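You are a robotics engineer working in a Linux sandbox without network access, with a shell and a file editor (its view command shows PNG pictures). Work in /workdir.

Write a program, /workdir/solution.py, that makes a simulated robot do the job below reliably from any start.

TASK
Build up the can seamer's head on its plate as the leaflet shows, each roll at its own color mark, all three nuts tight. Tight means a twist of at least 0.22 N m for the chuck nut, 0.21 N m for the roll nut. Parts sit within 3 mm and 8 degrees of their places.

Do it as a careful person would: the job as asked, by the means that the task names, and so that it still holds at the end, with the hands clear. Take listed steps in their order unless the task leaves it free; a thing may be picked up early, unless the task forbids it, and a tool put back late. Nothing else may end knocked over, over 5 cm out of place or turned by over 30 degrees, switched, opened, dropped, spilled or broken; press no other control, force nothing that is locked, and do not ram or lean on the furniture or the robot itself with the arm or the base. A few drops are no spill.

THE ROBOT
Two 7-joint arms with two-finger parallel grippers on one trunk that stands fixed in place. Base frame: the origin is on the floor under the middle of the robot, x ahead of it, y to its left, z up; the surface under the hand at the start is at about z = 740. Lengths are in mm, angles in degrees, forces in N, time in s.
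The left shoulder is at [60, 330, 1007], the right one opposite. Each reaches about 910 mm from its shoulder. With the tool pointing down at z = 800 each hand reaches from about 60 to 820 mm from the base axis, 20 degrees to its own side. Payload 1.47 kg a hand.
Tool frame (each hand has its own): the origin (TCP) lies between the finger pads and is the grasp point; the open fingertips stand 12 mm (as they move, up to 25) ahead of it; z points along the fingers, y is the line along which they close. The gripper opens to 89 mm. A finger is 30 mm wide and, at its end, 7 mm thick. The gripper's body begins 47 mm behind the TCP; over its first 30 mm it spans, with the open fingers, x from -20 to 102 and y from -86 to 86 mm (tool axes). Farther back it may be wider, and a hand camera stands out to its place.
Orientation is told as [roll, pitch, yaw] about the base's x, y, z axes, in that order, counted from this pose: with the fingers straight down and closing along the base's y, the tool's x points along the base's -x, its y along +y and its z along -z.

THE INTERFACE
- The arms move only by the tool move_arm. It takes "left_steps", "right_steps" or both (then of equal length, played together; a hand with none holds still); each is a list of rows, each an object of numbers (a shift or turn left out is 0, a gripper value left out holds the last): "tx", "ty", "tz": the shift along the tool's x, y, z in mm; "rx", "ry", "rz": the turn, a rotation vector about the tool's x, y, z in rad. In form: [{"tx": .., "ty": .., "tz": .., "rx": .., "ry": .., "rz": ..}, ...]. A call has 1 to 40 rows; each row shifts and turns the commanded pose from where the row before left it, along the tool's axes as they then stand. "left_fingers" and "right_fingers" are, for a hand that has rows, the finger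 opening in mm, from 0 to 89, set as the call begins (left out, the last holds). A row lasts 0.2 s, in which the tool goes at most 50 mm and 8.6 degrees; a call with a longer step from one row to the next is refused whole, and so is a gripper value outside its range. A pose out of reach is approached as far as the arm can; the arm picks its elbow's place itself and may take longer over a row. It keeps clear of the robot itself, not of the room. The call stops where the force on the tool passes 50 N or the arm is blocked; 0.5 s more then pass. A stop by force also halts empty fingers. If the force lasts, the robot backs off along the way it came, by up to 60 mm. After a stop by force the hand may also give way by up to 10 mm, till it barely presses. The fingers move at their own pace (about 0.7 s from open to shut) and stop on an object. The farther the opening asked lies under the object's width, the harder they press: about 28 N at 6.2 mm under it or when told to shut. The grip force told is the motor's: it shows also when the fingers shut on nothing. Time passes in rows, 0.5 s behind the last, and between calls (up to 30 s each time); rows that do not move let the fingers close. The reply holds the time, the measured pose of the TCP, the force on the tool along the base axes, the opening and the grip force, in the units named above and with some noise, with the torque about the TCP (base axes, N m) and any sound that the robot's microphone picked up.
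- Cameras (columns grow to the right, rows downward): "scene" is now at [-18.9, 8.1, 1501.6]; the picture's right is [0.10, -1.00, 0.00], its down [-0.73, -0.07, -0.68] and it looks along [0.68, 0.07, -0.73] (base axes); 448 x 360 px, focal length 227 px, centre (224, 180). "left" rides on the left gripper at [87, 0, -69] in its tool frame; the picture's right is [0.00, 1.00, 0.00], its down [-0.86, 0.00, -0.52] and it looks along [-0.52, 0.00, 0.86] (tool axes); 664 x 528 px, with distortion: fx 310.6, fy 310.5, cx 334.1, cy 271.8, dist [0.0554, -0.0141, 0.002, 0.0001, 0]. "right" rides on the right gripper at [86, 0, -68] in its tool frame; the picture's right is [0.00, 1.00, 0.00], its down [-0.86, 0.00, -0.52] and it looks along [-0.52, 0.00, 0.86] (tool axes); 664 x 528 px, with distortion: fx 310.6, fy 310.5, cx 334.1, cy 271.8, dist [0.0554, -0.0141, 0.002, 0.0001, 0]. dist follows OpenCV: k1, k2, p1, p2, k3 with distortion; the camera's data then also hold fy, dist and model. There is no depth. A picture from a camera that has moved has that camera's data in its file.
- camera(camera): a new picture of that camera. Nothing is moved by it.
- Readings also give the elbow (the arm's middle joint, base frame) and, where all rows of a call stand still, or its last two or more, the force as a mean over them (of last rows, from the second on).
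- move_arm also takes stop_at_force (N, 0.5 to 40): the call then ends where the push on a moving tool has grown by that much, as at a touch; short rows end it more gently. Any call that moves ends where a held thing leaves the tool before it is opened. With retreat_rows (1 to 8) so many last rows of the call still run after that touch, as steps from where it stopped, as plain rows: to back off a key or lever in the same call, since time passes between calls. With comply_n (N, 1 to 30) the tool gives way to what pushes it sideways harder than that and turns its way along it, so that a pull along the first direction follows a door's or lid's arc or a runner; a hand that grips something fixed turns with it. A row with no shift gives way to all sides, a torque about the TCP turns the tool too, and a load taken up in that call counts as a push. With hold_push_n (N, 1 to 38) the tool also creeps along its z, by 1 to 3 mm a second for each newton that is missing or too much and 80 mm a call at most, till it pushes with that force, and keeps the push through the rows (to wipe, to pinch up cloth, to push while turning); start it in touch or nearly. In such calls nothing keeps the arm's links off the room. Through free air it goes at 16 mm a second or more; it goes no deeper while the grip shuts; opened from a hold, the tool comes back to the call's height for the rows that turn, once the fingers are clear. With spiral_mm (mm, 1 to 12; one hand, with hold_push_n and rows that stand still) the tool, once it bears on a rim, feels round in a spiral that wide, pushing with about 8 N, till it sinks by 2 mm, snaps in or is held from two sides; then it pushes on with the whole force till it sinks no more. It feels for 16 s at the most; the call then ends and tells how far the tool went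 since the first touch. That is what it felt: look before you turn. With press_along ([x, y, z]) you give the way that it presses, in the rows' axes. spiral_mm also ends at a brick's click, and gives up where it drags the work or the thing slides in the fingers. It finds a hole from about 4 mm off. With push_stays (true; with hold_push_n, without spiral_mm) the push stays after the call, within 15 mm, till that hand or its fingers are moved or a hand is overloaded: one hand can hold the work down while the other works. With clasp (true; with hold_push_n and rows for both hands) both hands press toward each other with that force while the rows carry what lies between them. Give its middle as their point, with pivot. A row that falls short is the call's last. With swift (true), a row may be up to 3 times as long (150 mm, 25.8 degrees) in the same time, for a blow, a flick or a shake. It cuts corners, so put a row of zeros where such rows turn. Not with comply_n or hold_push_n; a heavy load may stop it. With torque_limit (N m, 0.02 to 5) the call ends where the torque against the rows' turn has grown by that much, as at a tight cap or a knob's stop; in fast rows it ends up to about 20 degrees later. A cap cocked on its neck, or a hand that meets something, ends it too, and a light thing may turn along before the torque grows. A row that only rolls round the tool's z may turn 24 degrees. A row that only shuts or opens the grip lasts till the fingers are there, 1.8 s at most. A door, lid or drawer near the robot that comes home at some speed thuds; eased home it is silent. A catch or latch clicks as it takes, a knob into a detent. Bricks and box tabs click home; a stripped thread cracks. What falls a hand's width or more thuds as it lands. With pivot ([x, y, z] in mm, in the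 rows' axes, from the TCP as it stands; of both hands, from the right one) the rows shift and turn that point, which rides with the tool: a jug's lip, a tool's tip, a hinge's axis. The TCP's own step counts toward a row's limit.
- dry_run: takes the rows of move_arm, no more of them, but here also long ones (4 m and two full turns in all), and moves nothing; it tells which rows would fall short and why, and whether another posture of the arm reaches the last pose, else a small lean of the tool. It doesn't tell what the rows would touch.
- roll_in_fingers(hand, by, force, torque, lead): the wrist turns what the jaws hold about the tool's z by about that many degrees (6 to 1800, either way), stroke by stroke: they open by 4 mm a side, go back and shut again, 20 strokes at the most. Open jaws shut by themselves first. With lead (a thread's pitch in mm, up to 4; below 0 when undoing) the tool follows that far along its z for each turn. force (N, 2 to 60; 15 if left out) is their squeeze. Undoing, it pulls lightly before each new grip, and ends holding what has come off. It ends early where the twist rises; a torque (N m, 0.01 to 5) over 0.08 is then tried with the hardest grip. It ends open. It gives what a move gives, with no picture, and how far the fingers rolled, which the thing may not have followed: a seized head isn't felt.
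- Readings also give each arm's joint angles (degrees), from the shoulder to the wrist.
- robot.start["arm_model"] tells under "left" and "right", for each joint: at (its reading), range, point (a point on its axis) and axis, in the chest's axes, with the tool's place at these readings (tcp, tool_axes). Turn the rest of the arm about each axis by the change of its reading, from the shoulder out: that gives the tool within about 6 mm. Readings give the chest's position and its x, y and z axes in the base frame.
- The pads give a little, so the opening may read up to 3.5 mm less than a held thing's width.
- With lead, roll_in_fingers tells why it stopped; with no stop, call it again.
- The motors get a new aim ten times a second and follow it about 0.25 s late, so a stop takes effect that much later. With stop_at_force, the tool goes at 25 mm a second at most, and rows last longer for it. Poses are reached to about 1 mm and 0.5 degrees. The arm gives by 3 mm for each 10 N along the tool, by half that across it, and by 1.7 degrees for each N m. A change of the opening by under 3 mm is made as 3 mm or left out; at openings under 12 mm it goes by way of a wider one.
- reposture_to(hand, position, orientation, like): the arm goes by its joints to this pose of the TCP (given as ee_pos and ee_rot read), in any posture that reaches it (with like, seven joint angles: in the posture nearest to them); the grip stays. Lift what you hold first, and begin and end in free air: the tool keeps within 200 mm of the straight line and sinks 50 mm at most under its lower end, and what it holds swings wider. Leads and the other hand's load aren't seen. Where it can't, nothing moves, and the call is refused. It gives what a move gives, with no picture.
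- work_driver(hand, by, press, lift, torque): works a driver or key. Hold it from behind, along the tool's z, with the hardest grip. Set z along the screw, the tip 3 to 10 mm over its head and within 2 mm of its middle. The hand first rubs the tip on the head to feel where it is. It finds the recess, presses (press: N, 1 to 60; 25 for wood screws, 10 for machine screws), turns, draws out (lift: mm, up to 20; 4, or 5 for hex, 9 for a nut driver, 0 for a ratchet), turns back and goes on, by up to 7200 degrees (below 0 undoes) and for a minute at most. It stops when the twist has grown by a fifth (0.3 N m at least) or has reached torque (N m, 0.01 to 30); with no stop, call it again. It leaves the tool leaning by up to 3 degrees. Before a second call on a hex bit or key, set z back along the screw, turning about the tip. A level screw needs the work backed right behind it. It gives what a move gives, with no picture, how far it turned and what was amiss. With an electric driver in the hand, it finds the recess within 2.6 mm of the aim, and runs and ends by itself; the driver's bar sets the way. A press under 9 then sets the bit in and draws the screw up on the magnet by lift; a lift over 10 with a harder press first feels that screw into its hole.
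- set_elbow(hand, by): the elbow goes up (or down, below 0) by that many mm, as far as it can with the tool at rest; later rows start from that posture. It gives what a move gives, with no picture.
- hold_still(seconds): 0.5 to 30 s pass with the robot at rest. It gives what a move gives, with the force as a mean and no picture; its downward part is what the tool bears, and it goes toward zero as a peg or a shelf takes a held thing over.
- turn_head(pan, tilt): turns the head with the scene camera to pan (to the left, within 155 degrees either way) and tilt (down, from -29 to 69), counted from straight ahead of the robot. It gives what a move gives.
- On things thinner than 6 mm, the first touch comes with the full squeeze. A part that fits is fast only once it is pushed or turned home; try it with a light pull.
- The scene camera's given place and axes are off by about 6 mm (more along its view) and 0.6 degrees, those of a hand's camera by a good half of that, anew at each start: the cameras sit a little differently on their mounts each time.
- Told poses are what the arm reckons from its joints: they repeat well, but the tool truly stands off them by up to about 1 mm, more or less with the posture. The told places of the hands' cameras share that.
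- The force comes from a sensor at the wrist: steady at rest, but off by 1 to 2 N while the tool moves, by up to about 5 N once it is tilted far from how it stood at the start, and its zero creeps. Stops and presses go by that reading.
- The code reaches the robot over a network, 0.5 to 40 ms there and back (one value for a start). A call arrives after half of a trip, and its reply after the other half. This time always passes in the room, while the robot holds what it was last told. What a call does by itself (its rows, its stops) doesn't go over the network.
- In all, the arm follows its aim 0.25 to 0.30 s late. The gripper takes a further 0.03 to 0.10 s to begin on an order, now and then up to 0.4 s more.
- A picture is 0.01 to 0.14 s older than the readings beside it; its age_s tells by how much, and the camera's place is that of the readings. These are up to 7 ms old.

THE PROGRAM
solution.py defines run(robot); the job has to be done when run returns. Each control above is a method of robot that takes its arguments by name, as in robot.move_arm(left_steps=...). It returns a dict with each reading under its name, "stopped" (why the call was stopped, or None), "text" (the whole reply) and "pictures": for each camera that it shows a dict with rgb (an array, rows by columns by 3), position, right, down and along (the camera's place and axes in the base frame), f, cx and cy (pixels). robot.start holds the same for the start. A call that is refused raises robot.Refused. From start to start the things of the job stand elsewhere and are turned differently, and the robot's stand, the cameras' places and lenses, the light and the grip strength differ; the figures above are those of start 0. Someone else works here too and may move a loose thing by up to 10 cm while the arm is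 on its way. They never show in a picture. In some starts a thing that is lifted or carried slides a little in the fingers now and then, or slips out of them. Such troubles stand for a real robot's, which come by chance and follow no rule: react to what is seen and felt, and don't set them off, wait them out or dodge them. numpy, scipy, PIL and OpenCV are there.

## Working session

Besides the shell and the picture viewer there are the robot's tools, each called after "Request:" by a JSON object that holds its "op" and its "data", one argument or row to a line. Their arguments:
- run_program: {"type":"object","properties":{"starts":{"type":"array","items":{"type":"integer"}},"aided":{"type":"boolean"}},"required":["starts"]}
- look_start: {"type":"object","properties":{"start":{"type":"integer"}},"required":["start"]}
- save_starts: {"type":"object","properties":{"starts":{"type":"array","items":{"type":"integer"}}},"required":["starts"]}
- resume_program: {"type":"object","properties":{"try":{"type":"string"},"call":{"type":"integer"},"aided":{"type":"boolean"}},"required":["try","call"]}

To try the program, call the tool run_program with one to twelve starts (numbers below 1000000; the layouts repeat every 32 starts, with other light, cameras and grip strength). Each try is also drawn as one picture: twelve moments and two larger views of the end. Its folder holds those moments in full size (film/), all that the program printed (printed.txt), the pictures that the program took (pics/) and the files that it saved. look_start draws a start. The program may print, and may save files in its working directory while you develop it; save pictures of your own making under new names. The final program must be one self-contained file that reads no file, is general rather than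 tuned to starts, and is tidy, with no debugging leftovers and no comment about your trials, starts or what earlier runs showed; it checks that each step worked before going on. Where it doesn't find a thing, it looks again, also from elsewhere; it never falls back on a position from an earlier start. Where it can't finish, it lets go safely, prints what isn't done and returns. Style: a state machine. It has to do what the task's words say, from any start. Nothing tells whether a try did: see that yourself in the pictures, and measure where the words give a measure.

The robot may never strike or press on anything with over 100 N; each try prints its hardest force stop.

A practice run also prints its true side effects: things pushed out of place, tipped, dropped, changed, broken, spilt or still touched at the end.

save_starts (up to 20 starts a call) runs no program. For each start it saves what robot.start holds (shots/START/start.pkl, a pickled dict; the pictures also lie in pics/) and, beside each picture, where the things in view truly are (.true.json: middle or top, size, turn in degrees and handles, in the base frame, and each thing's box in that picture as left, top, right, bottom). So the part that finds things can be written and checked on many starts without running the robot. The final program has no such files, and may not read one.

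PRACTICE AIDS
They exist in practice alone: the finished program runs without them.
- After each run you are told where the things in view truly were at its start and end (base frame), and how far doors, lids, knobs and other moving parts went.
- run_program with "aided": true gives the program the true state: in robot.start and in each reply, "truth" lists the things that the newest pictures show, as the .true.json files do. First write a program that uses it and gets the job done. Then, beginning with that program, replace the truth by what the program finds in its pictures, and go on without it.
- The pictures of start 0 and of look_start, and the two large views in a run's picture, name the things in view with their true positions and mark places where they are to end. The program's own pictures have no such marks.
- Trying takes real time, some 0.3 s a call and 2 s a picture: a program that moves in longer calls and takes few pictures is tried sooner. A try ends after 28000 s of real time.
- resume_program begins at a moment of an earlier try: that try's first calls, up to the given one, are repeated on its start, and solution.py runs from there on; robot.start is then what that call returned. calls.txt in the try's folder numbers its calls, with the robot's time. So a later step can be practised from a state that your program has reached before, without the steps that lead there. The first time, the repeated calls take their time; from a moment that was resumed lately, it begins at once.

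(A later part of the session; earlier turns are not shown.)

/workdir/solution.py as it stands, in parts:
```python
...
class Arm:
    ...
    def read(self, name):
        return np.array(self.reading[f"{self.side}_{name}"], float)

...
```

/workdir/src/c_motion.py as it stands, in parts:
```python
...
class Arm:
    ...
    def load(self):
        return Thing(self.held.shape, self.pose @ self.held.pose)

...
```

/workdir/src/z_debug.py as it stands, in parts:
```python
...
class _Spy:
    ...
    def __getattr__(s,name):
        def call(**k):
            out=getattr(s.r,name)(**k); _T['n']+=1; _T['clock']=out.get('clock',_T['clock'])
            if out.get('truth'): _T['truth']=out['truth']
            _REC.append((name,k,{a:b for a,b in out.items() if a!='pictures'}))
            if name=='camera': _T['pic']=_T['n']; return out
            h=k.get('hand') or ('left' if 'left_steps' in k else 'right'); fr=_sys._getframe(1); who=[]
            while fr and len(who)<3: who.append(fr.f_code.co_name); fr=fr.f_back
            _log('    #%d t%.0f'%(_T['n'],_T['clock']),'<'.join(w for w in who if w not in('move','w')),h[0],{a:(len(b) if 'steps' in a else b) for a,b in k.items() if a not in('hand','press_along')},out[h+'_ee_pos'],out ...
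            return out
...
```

View /workdir/runs/008_start0/film.png

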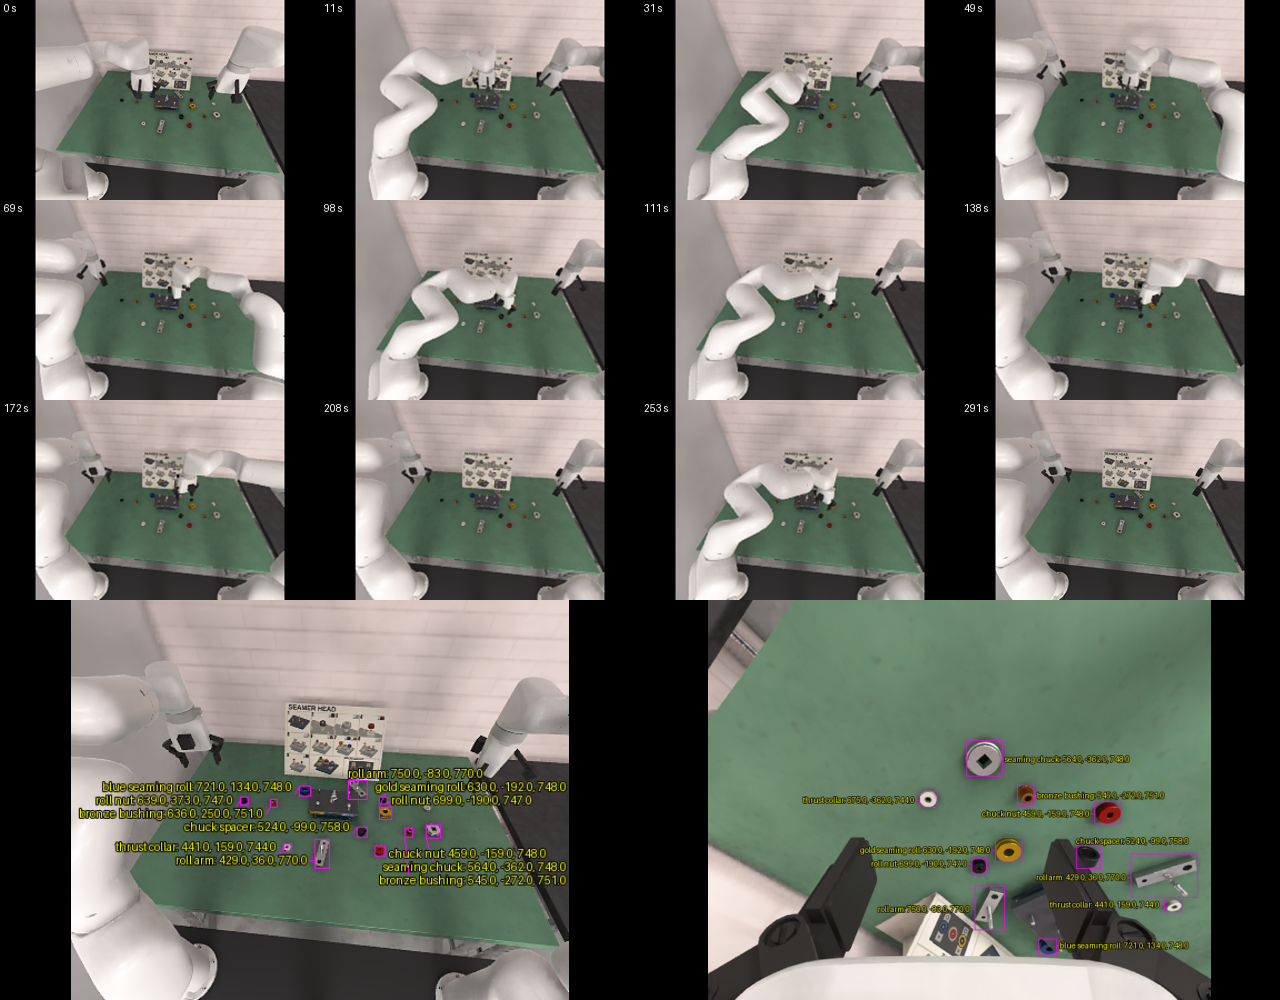

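```bash
cd /workdir; cat dev/tile.py dev/lib.py; ls runs/008_start0/pics | grep png | tr '\n' ' '; python3 - <<'E'
import pickle
R,F=pickle.load(open('runs/008_start0/rec.pkl','rb'))
for i in (14,21,45,46): print(i+1,R[i][0],R[i][2]['text'],'\n')
E
python3 dev/tile.py pics/a.png 2 1 runs/008_start0/pics/057_left.png runs/008_start0/pics/066_left.png runs/008_start0/pics/070_right.png runs/008_start0/pics/082_right.png
```

```text
import sys, cv2, numpy as np
out=sys.argv[1]; cols=int(sys.argv[2]); sc=float(sys.argv[3]); fs=sys.argv[4:]
ims=[]
for f in fs:
    im=cv2.imread(f)
    if 'scene' not in f and 'film' not in f: im=im[::-1,::-1].copy()
    im=cv2.resize(im,(int(664*sc),int(528*sc)),interpolation=cv2.INTER_CUBIC if sc>1 else cv2.INTER_AREA)
    cv2.putText(im,f.split('/')[-1],(5,18),0,0.6,(0,0,255),2); ims.append(im)
while len(ims)%cols: ims.append(ims[0]*0)
cv2.imwrite(out,np.vstack([np.hstack(ims[i:i+cols]) for i in range(0,len(ims),cols)]))
import glob,json,os,sys,time,types
_src=''.join(open(f).read() for f in sorted(glob.glob('/workdir/src/[a-y]_*.py')))
open('/workdir/dev/main.py','w').write(_src)
from main import *
import main
R0=np.diag([-1.,1,-1])
def pic(f):
    f=f.replace('.png',''); d=json.load(open(f+'.json')); d['rgb']=cv2.imread(f+'.png')[:,:,::-1].copy(); return d
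def tour(st):
    D=f'/workdir/runs/007_start{st}/'; L=[json.loads(l) for l in open(D+'log.jsonl')]
    fs=[f for f in sorted(glob.glob(D+'pics/*.png')) if '/000_' not in f]; out={'left':[],'right':[]}
    for f,l in zip(fs,L):
        T=pose_at(l['pos'],Rotation.from_euler('xyz',l['rot'],degrees=True).as_matrix()@R0)
        d=pic(f); v=View(d,camera_pose(d),blockers=[(Thing(hand_shape(89),T),2.5)]); v.tool=T; v.truth=l['truth']; v.f=f; out[l['h']].append(v)
    d=pic(D+'pics/000_scene'); out['scene']=View(d,camera_pose(d)); return out
TOURS=[1,2,4,6,7,8,10,11,12,13]
def draw(v,things,half=None,n=400,others=(),C=None):
    th=things[0]; C=carry(th.pose,[0,0,th.shape.height/3]) if C is None else C; c=v.project(C)
    h=(half or th.shape.solids[0].half[:2].max()*1.35+12)*310/np.linalg.norm(v.eye-C); s=n/(2*h)
    M=np.array([[-s,0,n/2+s*c[0]],[0,-s,n/2+s*c[1]]]); im=cv2.warpAffine(v.image,M,(n,n),flags=cv2.INTER_CUBIC)
    im=(255*(np.clip(im,0,255)/255)**.75).astype(np.uint8)
    for th in things:
        P,_=th.edges(v.eye,max(1.5,4*np.linalg.norm(v.eye-C)/310),v.blockers+[(o,0) for o in list(others)+things if o is not th])
        for a in v.project(carry(th.pose,P)): cv2.circle(im,tuple((M@[*a,1]*16).astype(int).tolist()),14,(0,255,255),-1,cv2.LINE_AA,4)
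    return im
def sheet(ims,cols,f='/workdir/pics/a.png'):
    ims=list(ims)
    while len(ims)%cols: ims.append(ims[0]*0)
    cv2.imwrite(f,np.vstack([np.hstack(ims[i:i+cols]) for i in range(0,len(ims),cols)])[:,:,::-1])
np.set_printoptions(precision=2,suppress=True,linewidth=200)
NAME={'chuck spacer':SPACER,'seaming chuck':CHUCK,'chuck nut':CHUCK_NUT,'roll arm':ARM,'bronze bushing':BUSHING,'gold seaming roll':GOLD_ROLL,'blue seaming roll':BLUE_ROLL,'thrust collar':COLLAR,'roll nut':ROLL_NUT}
import pickle
def truths(ts):
    out=[]
    for t in ts:
        if t['name'] in NAME:
            s=NAME[t['name']]; p=pose_at([*t['centre'][:2],t['foot_top_z'][0]],turn(t['yaw']+90))
            if not any(gap(p,o.pose)<3 and o.shape is s for o in out): out.append(Thing(s,p))
    return out
def caltour(st):
    t=tour(st); cal=pickle.load(open('/workdir/dev/cal2.pkl','rb'))
    if st==6: t['right']=t['right'][1:]
    for h in('left','right'):
        for v in t[h]: v.told=v.tool@cal[st,h][2]; v.remount(cal[st,h][0])
    ts=[x for h in('left','right') for v in t[h] for x in (v.truth or [])]
    lf=[x for x in ts if x['name']=='leaflet'][0]; R=turn(lf['yaw']+90)
    t['leaflet']=Thing(LEAFLET,pose_at([*(np.array(lf['centre'])-R[:,0]*96.5)[:2],740],R@turn(LEAFLET_LEAN,[0,1,0])))
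    t['parts']=truths(ts); t['plate']=Thing(PLATE,cal[st,'left'][1]); return t
000_left.png 000_right.png 000_scene.png 004_scene.png 006_left.png 009_left.png 011_left.png 014_left.png 016_left.png 024_left.png 026_left.png 031_right.png 034_right.png 036_right.png 039_right.png 041_right.png 049_right.png 051_right.png 057_left.png 066_left.png 070_right.png 072_right.png 075_right.png 077_right.png 080_right.png 082_right.png 087_left.png 092_right.png 095_right.png 097_right.png 099_right.png 102_right.png 104_right.png 108_left.png 113_right.png 115_right.png 118_right.png 121_right.png 123_right.png 126_right.png 129_left.png 134_right.png 136_right.png 139_right.png 141_right.png 143_right.png 145_right.png 15 move_arm clock: 31.4
left_ee_pos: [639.2, 68.8, 807.9]
left_ee_rot: [-0.1, -0.1, -104.5]
left_wrist_force: [-0.3, -0.1, 0.0]
left_wrist_torque: [0.01, -0.02, 0.0]
left_gripper_width: 0.0
left_grasp_force: 22.0
left_joint angles: [58.9, 55.6, -51.9, 80.6, 45.4, 65.9, 76.1]
left_elbow: [230.2, 128.9, 1145.9]
right_ee_pos: [570.2, -330.1, 999.4]
right_ee_rot: [0.0, 0.0, -49.9]
right_wrist_force: [0.0, -0.1, -0.1]
right_wrist_torque: [0.01, 0.01, 0.0]
right_gripper_width: 88.7
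right_grasp_force: 0.0
right_joint angles: [116.4, -17.6, -108.2, 103.0, -17.6, 72.1, -117.2]
right_elbow: [151.0, -401.1, 1281.2]
left joints allow a turn about the tool's z of: [290.0, -100.0]
chest position: [0.1, -0.1, 1007.0]
chest axes: [[1.0, 0.0, 0.0], [0.0, 1.0, 0.0], [0.0, 0.0, 1.0]]
head pan, tilt: [5.6, 47.2]
stopped in row 23 (left hand): the force on the tool changed by as much as was asked; the commanded pose now lies on the row's line, as far along as the tool got 

22 set_elbow clock: 43.2
left_ee_pos: [569.7, 430.1, 999.5]
left_ee_rot: [0.1, -0.1, -38.7]
left_wrist_force: [-0.2, 0.1, -0.2]
left_wrist_torque: [-0.02, -0.02, 0.0]
left_gripper_width: 88.7
left_grasp_force: 0.0
left_joint angles: [46.6, 17.5, -65.5, 101.0, 16.8, 72.2, 118.2]
left_elbow: [170.0, 284.0, 1280.1]
left hand out of reach, approached as far as the arm can: row 1
right_ee_pos: [570.1, -329.9, 999.4]
right_ee_rot: [0.0, 0.0, -49.9]
right_wrist_force: [-0.1, 0.1, -0.1]
right_wrist_torque: [-0.03, -0.01, -0.01]
right_gripper_width: 88.7
right_grasp_force: 0.1
right_joint angles: [116.3, -17.6, -108.2, 103.0, -17.7, 72.1, -117.2]
right_elbow: [151.0, -400.9, 1281.1]
chest position: [0.1, -0.1, 1007.0]
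chest axes: [[1.0, 0.0, 0.0], [0.0, 1.0, 0.0], [0.0, 0.0, 1.0]]
head pan, tilt: [5.6, 47.2] 

46 move_arm clock: 106.3
left_ee_pos: [523.6, -103.7, 766.7]
left_ee_rot: [0.2, -0.2, 140.0]
left_wrist_force: [0.4, 0.1, 2.0]
left_mean force: [0.08, -0.03, 0.84]
left_wrist_torque: [0.02, 0.04, 0.0]
left_gripper_width: 35.6
left_grasp_force: 27.7
left_joint angles: [55.9, 47.4, -17.1, 83.5, 16.3, 51.7, -6.2]
left_elbow: [213.0, 132.0, 1168.8]
right_ee_pos: [569.7, -409.9, 1000.2]
right_ee_rot: [-0.2, 0.2, 41.3]
right_wrist_force: [-0.1, 0.1, -0.3]
right_mean force: [-0.1, 0.05, -0.23]
right_wrist_torque: [-0.03, 0.0, 0.0]
right_gripper_width: 88.7
right_grasp_force: 0.0
right_joint angles: [114.0, -15.8, -115.8, 101.7, -15.3, 71.9, 140.9]
right_elbow: [145.0, -404.1, 1283.2]
left joints allow a turn about the tool's z of: [200.0, -200.0]
chest position: [0.1, -0.1, 1007.0]
chest axes: [[1.0, 0.0, 0.0], [0.0, 1.0, 0.0], [0.0, 0.0, 1.0]]
head pan, tilt: [5.6, 47.2] 

47 move_arm clock: 108.3
left_ee_pos: [524.2, -103.6, 869.7]
left_ee_rot: [0.2, -0.2, 140.0]
left_wrist_force: [0.1, -0.2, -0.5]
left_wrist_torque: [0.03, 0.02, 0.0]
left_gripper_width: 0.0
left_grasp_force: 22.6
left_joint angles: [56.1, 38.9, -18.2, 79.8, 12.9, 63.4, -4.1]
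left_elbow: [198.1, 154.0, 1204.0]
right_ee_pos: [569.8, -409.9, 1000.2]
right_ee_rot: [-0.2, 0.2, 41.3]
right_wrist_force: [0.0, 0.1, -0.1]
right_wrist_torque: [-0.02, 0.01, -0.01]
right_gripper_width: 88.7
right_grasp_force: 0.1
right_joint angles: [114.0, -15.9, -115.8, 101.7, -15.3, 71.9, 140.9]
right_elbow: [145.0, -404.1, 1283.2]
left joints allow a turn about the tool's z of: [190.0, -200.0]
chest position: [0.1, -0.1, 1007.0]
chest axes: [[1.0, 0.0, 0.0], [0.0, 1.0, 0.0], [0.0, 0.0, 1.0]]
head pan, tilt: [5.6, 47.2]
stopped in row 7 (left hand): the held thing left the tool; the commanded pose is now the measured one 
```

View /workdir/pics/a.png

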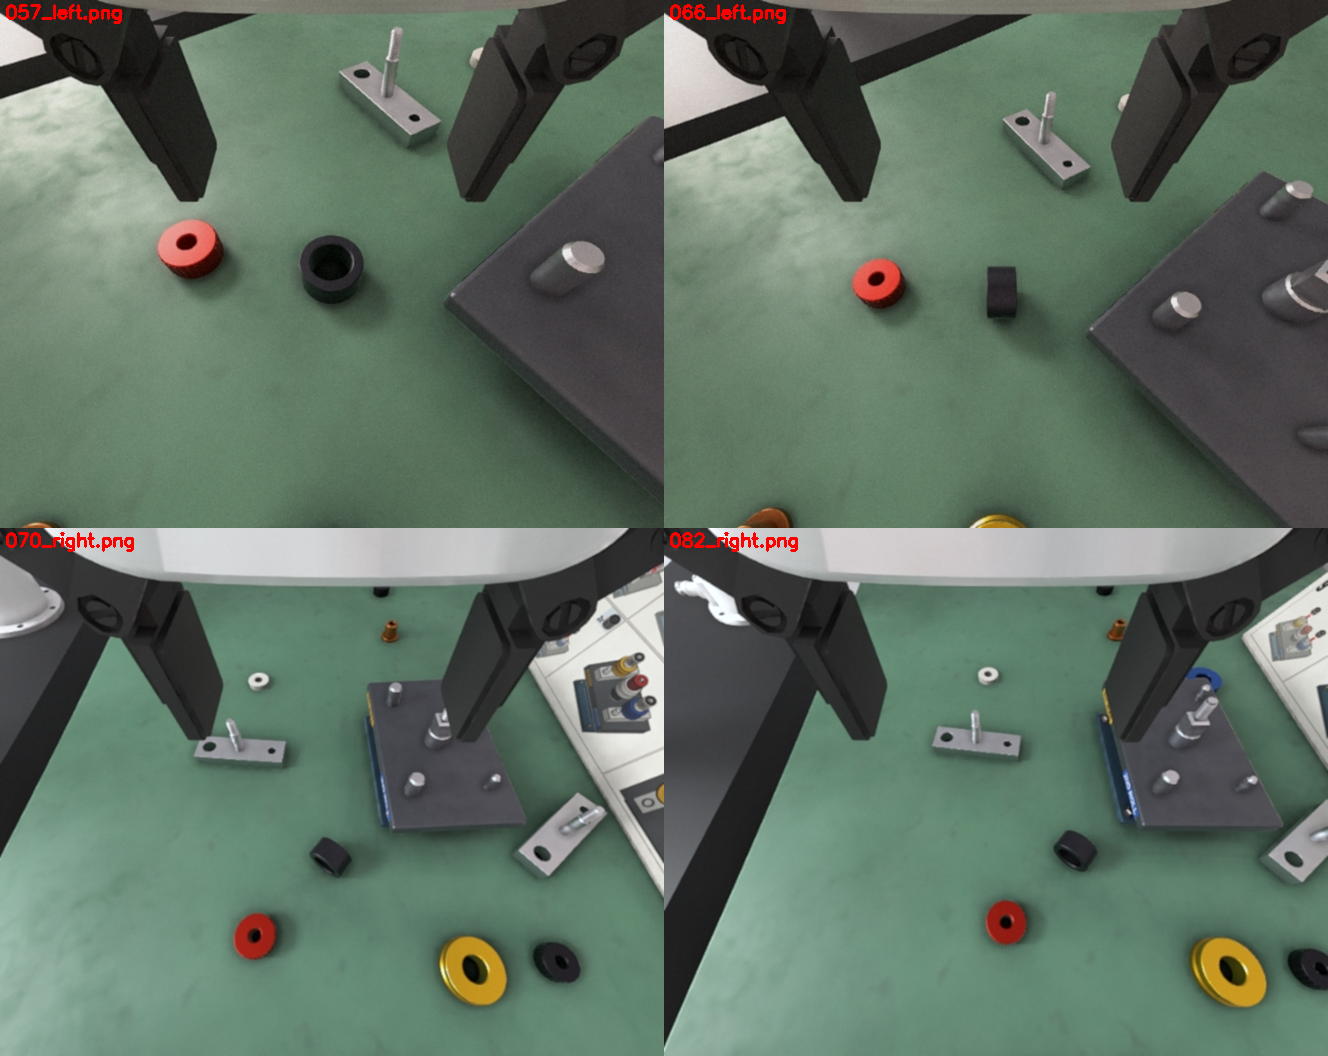

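```bash
cd /workdir; cat dev/build.sh; python3 - <<'E'
import re
p='src/z_debug.py'; s=open(p).read()
s=s.replace("""{a:b for a,b in out.items() if not a.startswith(('left_','right_','chest','head')) and a not in('text','pictures','stopped','clock','truth')} or '')""","""{a:b for a,b in out.items() if not a.startswith(('left_','right_','chest','head')) and 'allow a turn' not in a and a not in('text','pictures','stopped','clock','truth')} or '')""")
s=s.replace("out['stopped'] or ''","(out['stopped'] or '').replace('; the commanded pose now lies on the row\\'s line, as far along as the tool got','').replace('the force on the tool changed by as much as was asked','TOUCH')")
open(p,'w').write(s)
E
dev/build.sh; python3 -c "import ast;ast.parse(open('solution.py').read())"
```

```text
#!/bin/sh
cd /workdir
if [ "$1" = final ]; then cat src/[a-y]_*.py > solution.py; else cat src/[a-z]_*.py > solution.py; fi
python -c "import ast;ast.parse(open('/workdir/solution.py').read())" && wc -l solution.py
1374 solution.py
```

Request:
{"op": "run_program", "data": {
  "starts": [1,2],
  "aided": true
}}

```text
start 1: the program ran to its end; ended at 852 s after 320 calls; force stops 0; side effects: none; picture: runs/009_start1/film.png
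truly, at the start (base frame, mm): chuck spacer middle [747.0, 196.0, 749.0], turned 15.0 degrees; seaming chuck middle [577.0, -225.0, 748.0], turned 137.0 degrees; roll arm middle [552.0, -8.0, 770.0], turned 83.0 degrees; bronze bushing middle [759.0, 350.0, 751.0], turned -111.0 degrees; gold seaming roll middle [788.0, -156.0, 748.0], turned 96.0 degrees; thrust collar middle [623.0, 326.0, 744.0], turned 132.0 degrees; roll arm middle [548.0, 104.0, 770.0], turned 29.0 degrees; bronze bushing middle [790.0, -91.0, 751.0], turned -144.0 degrees; blue seaming roll middle [837.0, 317.0, 748.0], turned 164.0 degrees; thrust collar middle [694.0, -63.0, 744.0], turned 172.0 degrees; chuck nut middle [688.0, -150.0, 748.0], turned 169.0 degrees; roll nut middle [594.0, 442.0, 747.0], turned 145.0 degrees; roll nut middle [546.0, -136.0, 747.0], turned 176.0 degrees
truly, at the end (base frame, mm): seaming chuck middle [691.0, 60.0, 811.0], turned 180.0 degrees; roll arm middle [552.0, -8.0, 770.0], turned 83.0 degrees; bronze bushing middle [759.0, 350.0, 751.0], turned -111.0 degrees; gold seaming roll middle [788.0, -156.0, 748.0], turned 96.0 degrees; thrust collar middle [623.0, 326.0, 744.0], turned 132.0 degrees; roll arm middle [548.0, 104.0, 770.0], turned 29.0 degrees; blue seaming roll middle [837.0, 317.0, 748.0], turned 164.0 degrees; thrust collar middle [694.0, -63.0, 744.0], turned 172.0 degrees; chuck nut middle [690.0, 60.0, 828.0], turned 155.0 degrees; roll nut middle [594.0, 442.0, 747.0], turned 145.0 degrees; roll nut middle [546.0, -136.0, 747.0], turned 176.0 degrees
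Not done: the chuck nut, screwed on tight
Not done: the roll arm
Not done: the roll arm
Not done: the bushing
Not done: the bushing
Not done: the gold roll
Not done: the blue roll
Not done: the thrust collar
Not done: the thrust collar
Not done: the roll nut, screwed on tight
Not done: the roll nut, screwed on tight
calls 320 t 852.4

start 2: the program ran to its end; ended at 234 s after 115 calls; force stops 0; side effects: none; picture: runs/009_start2/film.png
truly, at the start (base frame, mm): chuck spacer middle [514.0, -2.0, 749.0], turned 65.0 degrees; seaming chuck middle [442.0, 144.0, 748.0], turned 143.0 degrees; roll arm middle [708.0, 204.0, 770.0], turned -81.0 degrees; bronze bushing middle [608.0, 211.0, 751.0], turned -74.0 degrees; gold seaming roll middle [648.0, -78.0, 748.0], turned -165.0 degrees; thrust collar middle [639.0, 347.0, 744.0], turned -134.0 degrees; roll arm middle [751.0, -12.0, 770.0], turned 114.0 degrees; bronze bushing middle [729.0, 106.0, 751.0], turned 40.0 degrees; blue seaming roll middle [791.0, 314.0, 748.0], turned -85.0 degrees; thrust collar middle [593.0, -152.0, 744.0], turned 22.0 degrees; chuck nut middle [668.0, -205.0, 748.0], turned 162.0 degrees; roll nut middle [677.0, 267.0, 747.0], turned -83.0 degrees; roll nut middle [582.0, -366.0, 747.0], turned -75.0 degrees
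truly, at the end (base frame, mm): chuck spacer middle [514.0, -2.0, 749.0], turned 65.0 degrees; seaming chuck middle [442.0, 144.0, 748.0], turned 143.0 degrees; roll arm middle [708.0, 204.0, 770.0], turned -81.0 degrees; bronze bushing middle [608.0, 211.0, 751.0], turned -74.0 degrees; gold seaming roll middle [648.0, -78.0, 748.0], turned -165.0 degrees; thrust collar middle [639.0, 347.0, 744.0], turned -134.0 degrees; roll arm middle [751.0, -12.0, 770.0], turned 114.0 degrees; bronze bushing middle [729.0, 106.0, 751.0], turned 40.0 degrees; blue seaming roll middle [791.0, 314.0, 748.0], turned -85.0 degrees; thrust collar middle [593.0, -152.0, 744.0], turned 22.0 degrees; chuck nut middle [668.0, -205.0, 748.0], turned 162.0 degrees; roll nut middle [677.0, 267.0, 747.0], turned -83.0 degrees; roll nut middle [582.0, -366.0, 747.0], turned -75.0 degrees
SURVEY: the arm fell short
SURVEY: the arm fell short
SURVEY: the arm fell short
SURVEY: the arm fell short
Not done: the chuck spacer
Not done: the seaming chuck
Not done: the chuck nut, screwed on tight
Not done: the roll arm
Not done: the roll arm
Not done: the bushing
Not done: the bushing
Not done: the gold roll
Not done: the blue roll
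Not done: the thrust collar
Not done: the thrust collar
Not done: the roll nut, screwed on tight
Not done: the roll nut, screwed on tight
calls 115 t 233.8
```

```bash
cd /workdir; sed -n '/^CHOOSE/,$p' runs/009_start1/debug.txt | sed 's/ J \[[^]]*\]//' | cut -c1-260 | head -100; echo; grep -B3 '!!' runs/009_start2/debug.txt | cut -c1-300 | head -24
```

```text
CHOOSE chuck spacer #39 t77
  grip left chuck spacer [747.27 196.81 740.  ] cost 4 [-140.    5.    0.] True
APPROACH chuck spacer #39 t77
    #40 t96 glide<travel r {'right_steps': 9, 'right_fingers': 89.0} [570.6, -360.5, 998.4] [0.0, 0.1, 46.6] w 88.8 F [-0.2, -0.4, 0.4] T [0.06, -0.02, 0.01]  
    #41 t98 lift_elbow<park<use r {'by': 60} [570.5, -360.8, 998.6] [0.0, 0.2, 46.5] w 88.8 F [-0.2, -0.6, 0.4] T [0.07, -0.03, 0.01]  
    #42 t103 glide<travel l {'left_steps': 23, 'left_fingers': 89.0} [746.8, 196.9, 838.1] [0.1, 5.2, -140.1] w 88.8 F [-0.3, -0.4, 0.3] T [0.05, -0.03, 0.0]  
  seen #43 [('thrust collar', 623, 326, 740, 0.92), ('chuck spacer', 746, 196, 740, 0.69)]
PICK chuck spacer #43 t103
    #44 t105 glide<pick l {'left_steps': 5, 'left_fingers': 50.0} [747.0, 195.9, 838.3] [0.1, 5.2, -140.1] w 50.0 F [0.0, 0.2, 0.1] T [-0.03, 0.01, 0.0]  
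    #45 t109 feel_to<pick l {'left_steps': 18, 'stop_at_force': 8} [747.2, 196.5, 768.5] [-0.1, 4.7, -140.1] w 50.0 F [0.2, -0.1, 0.2] T [0.01, 0.03, 0.0]  
    #46 t110 set_fingers<pick l {'left_steps': 1, 'left_fingers': 0.0} [747.1, 196.5, 767.7] [-0.1, 4.7, -140.1] w 35.5 F [-0.2, 0.1, 0.2] T [-0.02, 0.01, 0.0]  
    #47 t113 glide<rise l {'left_steps': 10} [747.1, 196.4, 883.4] [-0.1, 4.7, -140.1] w 35.5 F [0.1, -0.2, -0.9] T [0.03, 0.01, -0.01]  
FIT chuck spacer #47 t113
    #48 t116 glide<travel l {'left_steps': 9} [691.5, 59.7, 883.1] [-0.1, 4.8, -150.0] w 35.5 F [0.1, -0.1, -0.6] T [0.02, 0.03, 0.0]  
  held #49 sup 0.71 [ 0.87 -0.25 -1.52] [-0.    1.47 -0.  ]
  plate sup 0.60 [ 0.11 -0.01]
    #50 t119 glide<fit l {'left_steps': 10} [691.3, 59.8, 870.3] [-0.2, 3.2, -150.0] w 35.5 F [0.0, 0.1, -0.9] T [-0.01, 0.0, 0.0]  
    #51 t126 feel_to<descend l {'left_steps': 31, 'stop_at_force': 8} [691.5, 60.1, 812.0] [-0.1, 3.3, -150.0] w 35.5 F [-3.5, 1.5, 4.0] T [0.05, 0.02, 0.01]  
    #52 t132 press_down<lower l {'left_steps': 3, 'hold_push_n': 12, 'spiral_mm': 3} [690.6, 60.0, 811.2] [0.3, 4.3, -150.5] w 35.5 F [-0.2, -0.4, 0.4] T [0.07, -0.02, 0.0] stopped in row 3 (left hand): it sank and bears again, or is held from two sides; the c
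    #53 t133 feel_to<descend l {'left_steps': 2, 'stop_at_force': 8} [690.9, 59.9, 811.2] [0.3, 4.3, -150.4] w 35.5 F [-1.2, 0.3, 3.4] T [0.07, 0.04, 0.01]  
    #54 t134 set_fingers<let_go l {'left_steps': 1, 'left_fingers': 43.0} [690.8, 59.9, 811.1] [0.3, 4.3, -150.4] w 42.8 F [0.1, 0.0, 0.1] T [0.0, 0.02, 0.0]  
CHECK chuck spacer #54 t134
    #55 t137 glide<rise l {'left_steps': 8} [691.3, 60.1, 882.0] [0.3, 4.3, -150.4] w 43.2 F [0.2, -0.1, -0.2] T [0.02, 0.04, 0.0]  
    #56 t138 set_fingers<see_post l {'left_steps': 1, 'left_fingers': 89.0} [691.3, 60.2, 881.9] [0.3, 4.3, -150.4] w 88.5 F [0.0, -0.1, -0.2] T [0.03, 0.01, 0.0]  
  post #57 sup 0.79 [ 0.14 -0.1   0.3 ]
CHOOSE seaming chuck #57 t138
  grip right seaming chuck [ 576.95 -225.66  740.  ] cost 12 [168.96  10.     0.  ] True
APPROACH seaming chuck #57 t138
    #58 t143 glide<travel l {'left_steps': 17, 'left_fingers': 89.0} [569.5, 479.5, 1000.0] [0.0, -0.3, -110.9] w 88.5 F [0.0, -0.2, -0.1] T [0.03, 0.01, -0.01]  
    #59 t149 glide<travel r {'right_steps': 25, 'right_fingers': 89.0} [577.2, -225.5, 837.9] [-0.2, 9.9, 168.9] w 88.8 F [0.2, -0.2, 0.2] T [0.04, 0.04, 0.01]  
  seen #60 [('seaming chuck', 577, -225, 740, 0.83), ('chuck nut', 688, -150, 740, 0.78)]
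PICK seaming chuck #60 t149
    #61 t152 glide<pick r {'right_steps': 5, 'right_fingers': 66.0} [577.2, -225.4, 838.1] [-0.2, 10.0, 168.9] w 65.5 F [0.3, -0.1, 0.3] T [0.03, 0.07, 0.01]  
    #62 t156 feel_to<pick r {'right_steps': 19, 'stop_at_force': 8} [577.4, -225.2, 764.6] [0.3, 10.1, 169.0] w 65.5 F [0.4, -0.2, 0.1] T [0.04, 0.06, 0.0]  
    #63 t158 set_fingers<pick r {'right_steps': 1, 'right_fingers': 0.0} [577.4, -225.0, 764.7] [0.3, 10.1, 169.0] w 52.0 F [0.3, -0.2, 0.2] T [0.03, 0.05, 0.02]  
    #64 t160 glide<rise r {'right_steps': 10} [576.9, -224.7, 881.8] [0.3, 10.1, 169.0] w 52.0 F [0.3, -0.4, -2.2] T [0.07, 0.04, 0.02]  
FIT seaming chuck #64 t160
    #65 t164 glide<travel r {'right_steps': 13} [689.6, 61.0, 882.6] [0.2, 10.5, -149.0] w 52.0 F [0.0, -0.4, -2.2] T [0.08, 0.01, 0.02]  
  held #66 sup 0.53 [ 0.21 -0.46 -0.32] [-0.    0.    0.74]
  plate sup 0.66 [0.2  0.22]
    #67 t167 glide<fit r {'right_steps': 10} [690.6, 59.9, 868.0] [0.6, 9.9, -148.0] w 52.0 F [0.1, -0.3, -2.2] T [0.06, 0.02, 0.02]  
    #68 t172 feel_to<descend r {'right_steps': 22, 'stop_at_force': 8} [690.7, 60.4, 827.6] [0.5, 10.0, -148.0] w 52.0 F [-1.4, 0.8, 0.2] T [0.12, 0.1, -0.01]  
    #69 t173 set_fingers<let_go r {'right_steps': 1, 'right_fingers': 59.0} [691.2, 59.9, 825.6] [0.5, 10.0, -148.0] w 59.2 F [0.3, -0.3, -0.1] T [0.05, 0.04, 0.02]  
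CHECK seaming chuck #69 t173
    #70 t175 glide<rise r {'right_steps': 7} [691.1, 59.6, 882.8] [0.5, 10.0, -148.0] w 59.2 F [0.3, -0.4, -0.3] T [0.07, 0.03, 0.02]  
    #71 t176 set_fingers<see_post r {'right_steps': 1, 'right_fingers': 89.0} [691.1, 59.6, 882.8] [0.5, 10.0, -148.0] w 88.8 F [0.3, -0.4, -0.2] T [0.07, 0.05, 0.02]  
  post #72 sup 0.69 [ 0.2   0.25 -0.03]
CHOOSE chuck nut #72 t176
  grip right chuck nut [ 688.29 -149.87  740.  ] cost 12 [-160.   10.    0.] True
APPROACH chuck nut #72 t176
    #73 t181 glide<travel r {'right_steps': 15, 'right_fingers': 89.0} [688.8, -149.3, 838.9] [0.0, 10.1, -160.0] w 88.8 F [0.2, -0.3, 0.3] T [0.05, 0.05, 0.02]  
  seen #74 [('thrust collar', 693, -63, 740, 0.93), ('chuck nut', 688, -150, 740, 0.84), ('bushing', 789, -91, 740, 0.77), ('gold roll', 787, -156, 740, 0.75)]
PICK chuck nut #74 t181
    #75 t184 glide<pick r {'right_steps': 5, 'right_fingers': 47.6} [688.2, -149.4, 839.1] [0.0, 10.2, -160.0] w 47.2 F [0.3, -0.1, 0.3] T [0.04, 0.05, 0.02]  
    #76 t188 feel_to<pick r {'right_steps': 18, 'stop_at_force': 8} [687.9, -150.4, 768.8] [0.0, 10.0, -160.0] w 47.2 F [0.3, -0.3, -0.1] T [0.06, 0.05, 0.0]  
    #77 t189 set_fingers<pick r {'right_steps': 1, 'right_fingers': 0.0} [688.0, -150.2, 768.7] [0.0, 10.0, -160.0] w 34.0 F [0.1, 0.0, -0.2] T [0.03, 0.04, 0.01]  
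    #78 t192 glide<rise r {'right_steps': 10} [688.0, -150.7, 883.6] [0.0, 9.7, -160.0] w 34.0 F [0.2, -0.2, -0.3] T [0.04, 0.04, 0.01]  
FIT chuck nut #78 t192
    #79 t194 glide<travel r {'right_steps': 10} [689.9, 59.7, 884.2] [0.1, 10.1, -150.0] w 34.0 F [0.4, -0.4, -0.2] T [0.07, 0.07, 0.02]  
  held #80 sup 0.74 [ 0.22 -0.41  0.07] [0. 0. 0.]
  plate sup 0.63 [-0.05  0.16]
    #81 t198 glide<fit r {'right_steps': 10} [690.1, 60.2, 871.8] [0.1, 10.1, -150.0] w 34.0 F [0.3, -0.1, -0.5] T [0.04, 0.06, 0.01]  
    #82 t200 feel_to<descend r {'right_steps': 13, 'stop_at_force': 8} [689.9, 59.6, 857.7] [0.1, 10.1, -150.0] w 34.0 F [0.2, 0.2, 1.1] T [-0.01, 0.09, 0.01] stopped in row 11 (right hand): TOUCH {'stopped in row 11 (right hand)': "the force on the tool chang
    #83 t202 set_fingers<let_go r {'right_steps': 1, 'right_fingers': 40.6} [690.7, 60.3, 857.6] [0.1, 10.1, -150.0] w 40.8 F [0.2, -0.2, 0.3] T [0.04, 0.04, 0.01]  
CHECK chuck nut #83 t202
    #84 t203 glide<rise r {'right_steps': 6} [690.5, 60.4, 882.7] [0.1, 10.1, -150.0] w 40.8 F [0.2, -0.6, -0.1] T [0.1, 0.03, 0.03]  
    #85 t204 set_fingers<see_post r {'right_steps': 1, 'right_fingers': 89.0} [690.5, 60.4, 882.6] [0.1, 10.1, -150.0] w 88.8 F [0.2, -0.5, -0.1] T [0.1, 0.03, 0.02]  
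  post #86 sup 0.79 [-0.29  0.31  8.69]
TIGHTEN chuck nut #86 t204
    #87 t209 glide<travel r {'right_steps': 17, 'right_fingers': 89.0} [570.2, -360.5, 998.9] [-0.1, -0.3, 174.9] w 88.8 F [0.0, -0.2, 0.5] T [0.04, 0.0, 0.0]  
    #88 t213 glide<travel l {'left_steps': 17, 'left_fingers': 45.6} [689.5, 58.8, 881.5] [0.4, 0.0, 156.8] w 45.2 F [0.1, -0.8, 0.0] T [0.11, 0.02, 0.0]  
    #89 t215 feel_to<tighten l {'left_steps': 9, 'stop_at_force': 8} [689.9, 59.0, 857.1] [0.1, -0.2, 156.8] w 45.2 F [-0.1, -0.8, 0.3] T [0.11, -0.02, 0.01]  
    #90 t280 tighten<run l {'by': 1800, 'force': 15, 'torque': 0.3, 'lead': 1.5} [689.6, 59.6, 853.7] [0.3, -0.7, -13.2] w 50.5 F [0.0, -0.7, 0.6] T [0.1, 0.01, 0.0]  {'fingers rolled': 1070.0, 'strokes': 7}
    #91 t282 glide<rise l {'left_steps': 6} [689.5, 59.2, 880.9] [0.3, -0.7, -13.2] w 50.5 F [0.0, -0.5, 0.6] T [0.09, 0.0, -0.01]  
    #92 t283 set_fingers<see_post l {'left_steps': 1, 'left_fingers': 89.0} [689.4, 59.4, 881.4] [0.3, -0.7, -13.2] w 88.5 F [0.0, -0.8, 0.3] T [0.13, 0.0, 0.0]  
  post #93 sup 0.75 [ 0.18 -0.12  4.36]
CHECK chuck nut #93 t283
    #94 t284 set_fingers<see_post l {'left_steps': 1, 'left_fingers': 89.0} [689.4, 59.3, 881.4] [0.3, -0.7, -13.2] w 88.5 F [0.0, -1.1, 0.1] T [0.16, 0.0, 0.0]  
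  post #95 sup 0.76 [ 0.17 -0.19  4.46]
TIGHTEN chuck nut #95 t284
    #96 t290 glide<travel l {'left_steps': 26, 'left_fingers': 45.6} [689.7, 59.4, 881.2] [0.3, -0.1, 156.9] w 45.5 F [-0.3, -0.6, 0.7] T [0.1, -0.03, 0.0]  
    #97 t292 feel_to<tighten l {'left_steps': 10, 'stop_at_force': 8} [689.7, 59.3, 852.7] [0.3, -0.2, 156.9] w 45.5 F [-0.2, -0.6, 0.5] T [0.1, -0.03, 0.0]  
    #98 t357 tighten<run l {'by': 1800, 'force': 15, 'torque': 0.3, 'lead': 1.5} [689.4, 59.7, 850.3] [0.2, -0.4, -14.0] w 50.8 F [-0.3, -0.8, 0.3] T [0.12, -0.05, 0.0]  {'fingers rolled': 1070.0, 'strokes': 7}
    #99 t359 glide<rise l {'left_steps': 6} [689.5, 60.1, 880.9] [0.2, -0.4, -14.0] w 50.8 F [0.0, -0.7, 0.4] T [0.1, 0.0, -0.01]  
    #100 t360 set_fingers<see_post l {'left_steps': 1, 'left_fingers': 89.0} [689.5, 60.1, 880.9] [0.2, -0.4, -14.0] w 88.8 F [-0.3, -0.8, 0.4] T [0.12, -0.04, 0.0]  
  post #101 sup 0.76 [ 0.11 -0.09  0.13]
CHECK chuck nut #101 t360
    #102 t361 set_fingers<see_post l {'left_steps': 1, 'left_fingers': 89.0} [689.5, 60.1, 880.8] [0.2, -0.4, -14.0] w 88.8 F [-0.2, -0.6, -0.1] T [0.08, -0.02, 0.0]  
  post #103 sup 0.76 [ 0.11 -0.07  0.04]
TIGHTEN chuck nut #103 t361
    #104 t367 glide<travel l {'left_steps': 26, 'left_fingers': 45.6} [689.8, 59.9, 880.7] [0.0, -0.2, 156.7] w 45.5 F [-0.3, -0.9, 0.6] T [0.14, -0.05, 0.0]  
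    #105 t370 feel_to<tighten l {'left_steps': 11, 'stop_at_force': 8} [689.6, 59.6, 849.3] [0.0, -0.1, 156.7] w 45.5 F [-0.3, -0.5, 0.2] T [0.07, -0.04, 0.0]  
    #106 t383 tighten<run l {'by': 1800, 'force': 15, 'torque': 0.3, 'lead': 1.5} [689.3, 59.8, 849.3] [0.2, 0.1, 178.5] w 50.0 F [-0.4, -0.8, 0.6] T [0.13, -0.05, 0.01] the twist at the wrist rose to the torque asked for {'fingers rolled': 29.0, 'strokes': 2}
    #107 t384 try_twist<_tw l {'left_steps': 3} [689.3, 59.8, 849.3] [0.2, 0.1, 178.5] w 50.0 F [-0.3, -0.8, 0.3] T [0.12, -0.04, 0.01]  
    #108 t385 set_fingers<try_twist l {'left_steps': 1, 'left_fingers': 0.0} [689.3, 59.7, 849.4] [0.2, 0.1, 178.5] w 32.8 F [0.7, -1.5, 0.1] T [0.15, -0.02, 0.02]  
    #109 t386 try_twist<_tw l {'left_steps': 20, 'torque_limit': 0.3} [689.3, 59.7, 849.4] [0.2, 0.1, 177.5] w 32.8 F [0.4, -1.1, 0.6] T [0.04, -0.11, -0.32] stopped in row 3 (left hand): the torque grew by the amount asked; the commanded pose is now the measu
    #110 t387 set_fingers<try_twist l {'left_steps': 1, 'left_fingers': 45.6} [689.3, 59.7, 849.4] [0.2, 0.1, 178.1] w 45.2 F [-0.4, -0.7, 0.5] T [0.11, -0.05, 0.01]  
  twist -0.330
    #111 t389 glide<rise l {'left_steps': 6} [688.7, 60.0, 881.0] [0.2, 0.1, 178.1] w 45.2 F [-0.2, -0.7, 0.6] T [0.1, -0.02, 0.0]  
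    #112 t390 set_fingers<see_post l {'left_steps': 1, 'left_fingers': 89.0} [688.7, 60.0, 880.9] [0.2, 0.1, 178.1] w 88.8 F [-0.4, -0.7, 0.3] T [0.11, -0.06, 0.0]  

    #23 t53 glide<travel r {'right_steps': 15, 'right_fingers': 89.0} [515.5, 30.7, 1010.4] [-0.2, -20.3, 3.5] w 88.8 F [-0.3, 0.2, -0.2] T [-0.03, -0.06, -0.01] J [160, -23, -108, 103, -42, 61, -117]  
    #25 t55 glide<travel r {'right_steps': 8, 'right_fingers': 89.0} [605.7, 37.7, 946.3] [0.2, -6.3, -6.1] w 88.8 F [-0.3, 0.2, -0.1] T [-0.03, -0.06, 0.0] J [175, -67, -92, 68, -74, 94, -110]  
    #27 t56 glide<travel r {'right_steps': 15, 'right_fingers': 89.0} [606.7, 35.6, 946.2] [0.1, -6.3, -9.6] w 88.8 F [-0.3, 0.3, 0.1] T [-0.05, -0.04, 0.0] J [175, -67, -93, 68, -73, 94, -107]  {'right hand out of reach, approached as far as the arm can': 'row 2 (row 2: joint 1 at its end (1 is at 
  !! Hindered the arm fell short
--
    #51 t110 glide<travel r {'right_steps': 15, 'right_fingers': 89.0} [514.9, 30.4, 1009.3] [0.1, -20.2, 3.2] w 88.8 F [-0.3, 0.4, -0.2] T [-0.05, -0.06, -0.01] J [155, -40, -91, 101, -60, 74, -107]  
    #53 t112 glide<travel r {'right_steps': 8, 'right_fingers': 89.0} [605.4, 37.9, 946.0] [-0.3, -6.3, -5.6] w 88.8 F [-0.1, 0.2, -0.1] T [-0.03, -0.03, 0.0] J [176, -68, -91, 68, -75, 95, -111]  
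    #55 t113 glide<travel r {'right_steps': 15, 'right_fingers': 89.0} [606.4, 35.7, 946.5] [0.2, -6.3, -9.5] w 88.8 F [-0.2, 0.3, -0.1] T [-0.04, -0.03, 0.0] J [175, -67, -92, 68, -74, 95, -107]  {'right hand out of reach, approached as far as the arm can': 'row 2 (row 2: joint 1 at its end (1 is a
  !! Hindered the arm fell short
--
    #80 t168 glide<travel r {'right_steps': 15, 'right_fingers': 89.0} [515.9, 30.3, 1009.7] [0.1, -20.2, 3.4] w 88.8 F [-0.5, 0.1, 0.2] T [-0.01, -0.08, 0.0] J [155, -41, -91, 101, -61, 75, -107]  
    #82 t170 glide<travel r {'right_steps': 8, 'right_fingers': 89.0} [605.8, 37.7, 946.7] [0.0, -6.5, -5.7] w 88.8 F [-0.3, 0.1, 0.0] T [-0.01, -0.05, 0.01] J [175, -67, -92, 68, -74, 94, -111]  {'right hand out of reach, approached as far as the arm can': 'row 6 (row 6: joint 1 at its end (1 is at
    #84 t171 glide<travel r {'right_steps': 15, 'right_fingers': 89.0} [606.1, 35.5, 947.3] [0.0, -6.5, -9.8] w 88.8 F [-0.5, -0.1, 0.1] T [0.01, -0.08, 0.01] J [175, -67, -92, 68, -74, 95, -107]  {'right hand out of reach, approached as far as the arm can': 'row 2 (row 2: joint 1 at its end (1 is a
  !! Hindered the arm fell short
--
    #109 t226 glide<travel r {'right_steps': 15, 'right_fingers': 89.0} [515.9, 30.9, 1011.1] [-0.1, -19.9, 3.3] w 88.8 F [0.0, -0.1, -0.3] T [0.01, -0.04, 0.02] J [156, -40, -92, 100, -60, 74, -108]  
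    #111 t228 glide<travel r {'right_steps': 8, 'right_fingers': 89.0} [606.1, 38.3, 946.5] [0.0, -6.3, -5.8] w 88.8 F [0.0, 0.3, 0.0] T [-0.04, -0.01, 0.01] J [176, -67, -92, 68, -74, 94, -111]  
    #113 t229 glide<travel r {'right_steps': 15, 'right_fingers': 89.0} [606.7, 35.5, 947.1] [0.5, -6.3, -9.6] w 88.8 F [0.0, 0.2, -0.3] T [-0.03, -0.01, 0.01] J [175, -67, -92, 68, -73, 94, -107]  {'right hand out of reach, approached as far as the arm can': 'row 2 (row 2: joint 1 at its end (1 is 
  !! Hindered the arm fell short
```

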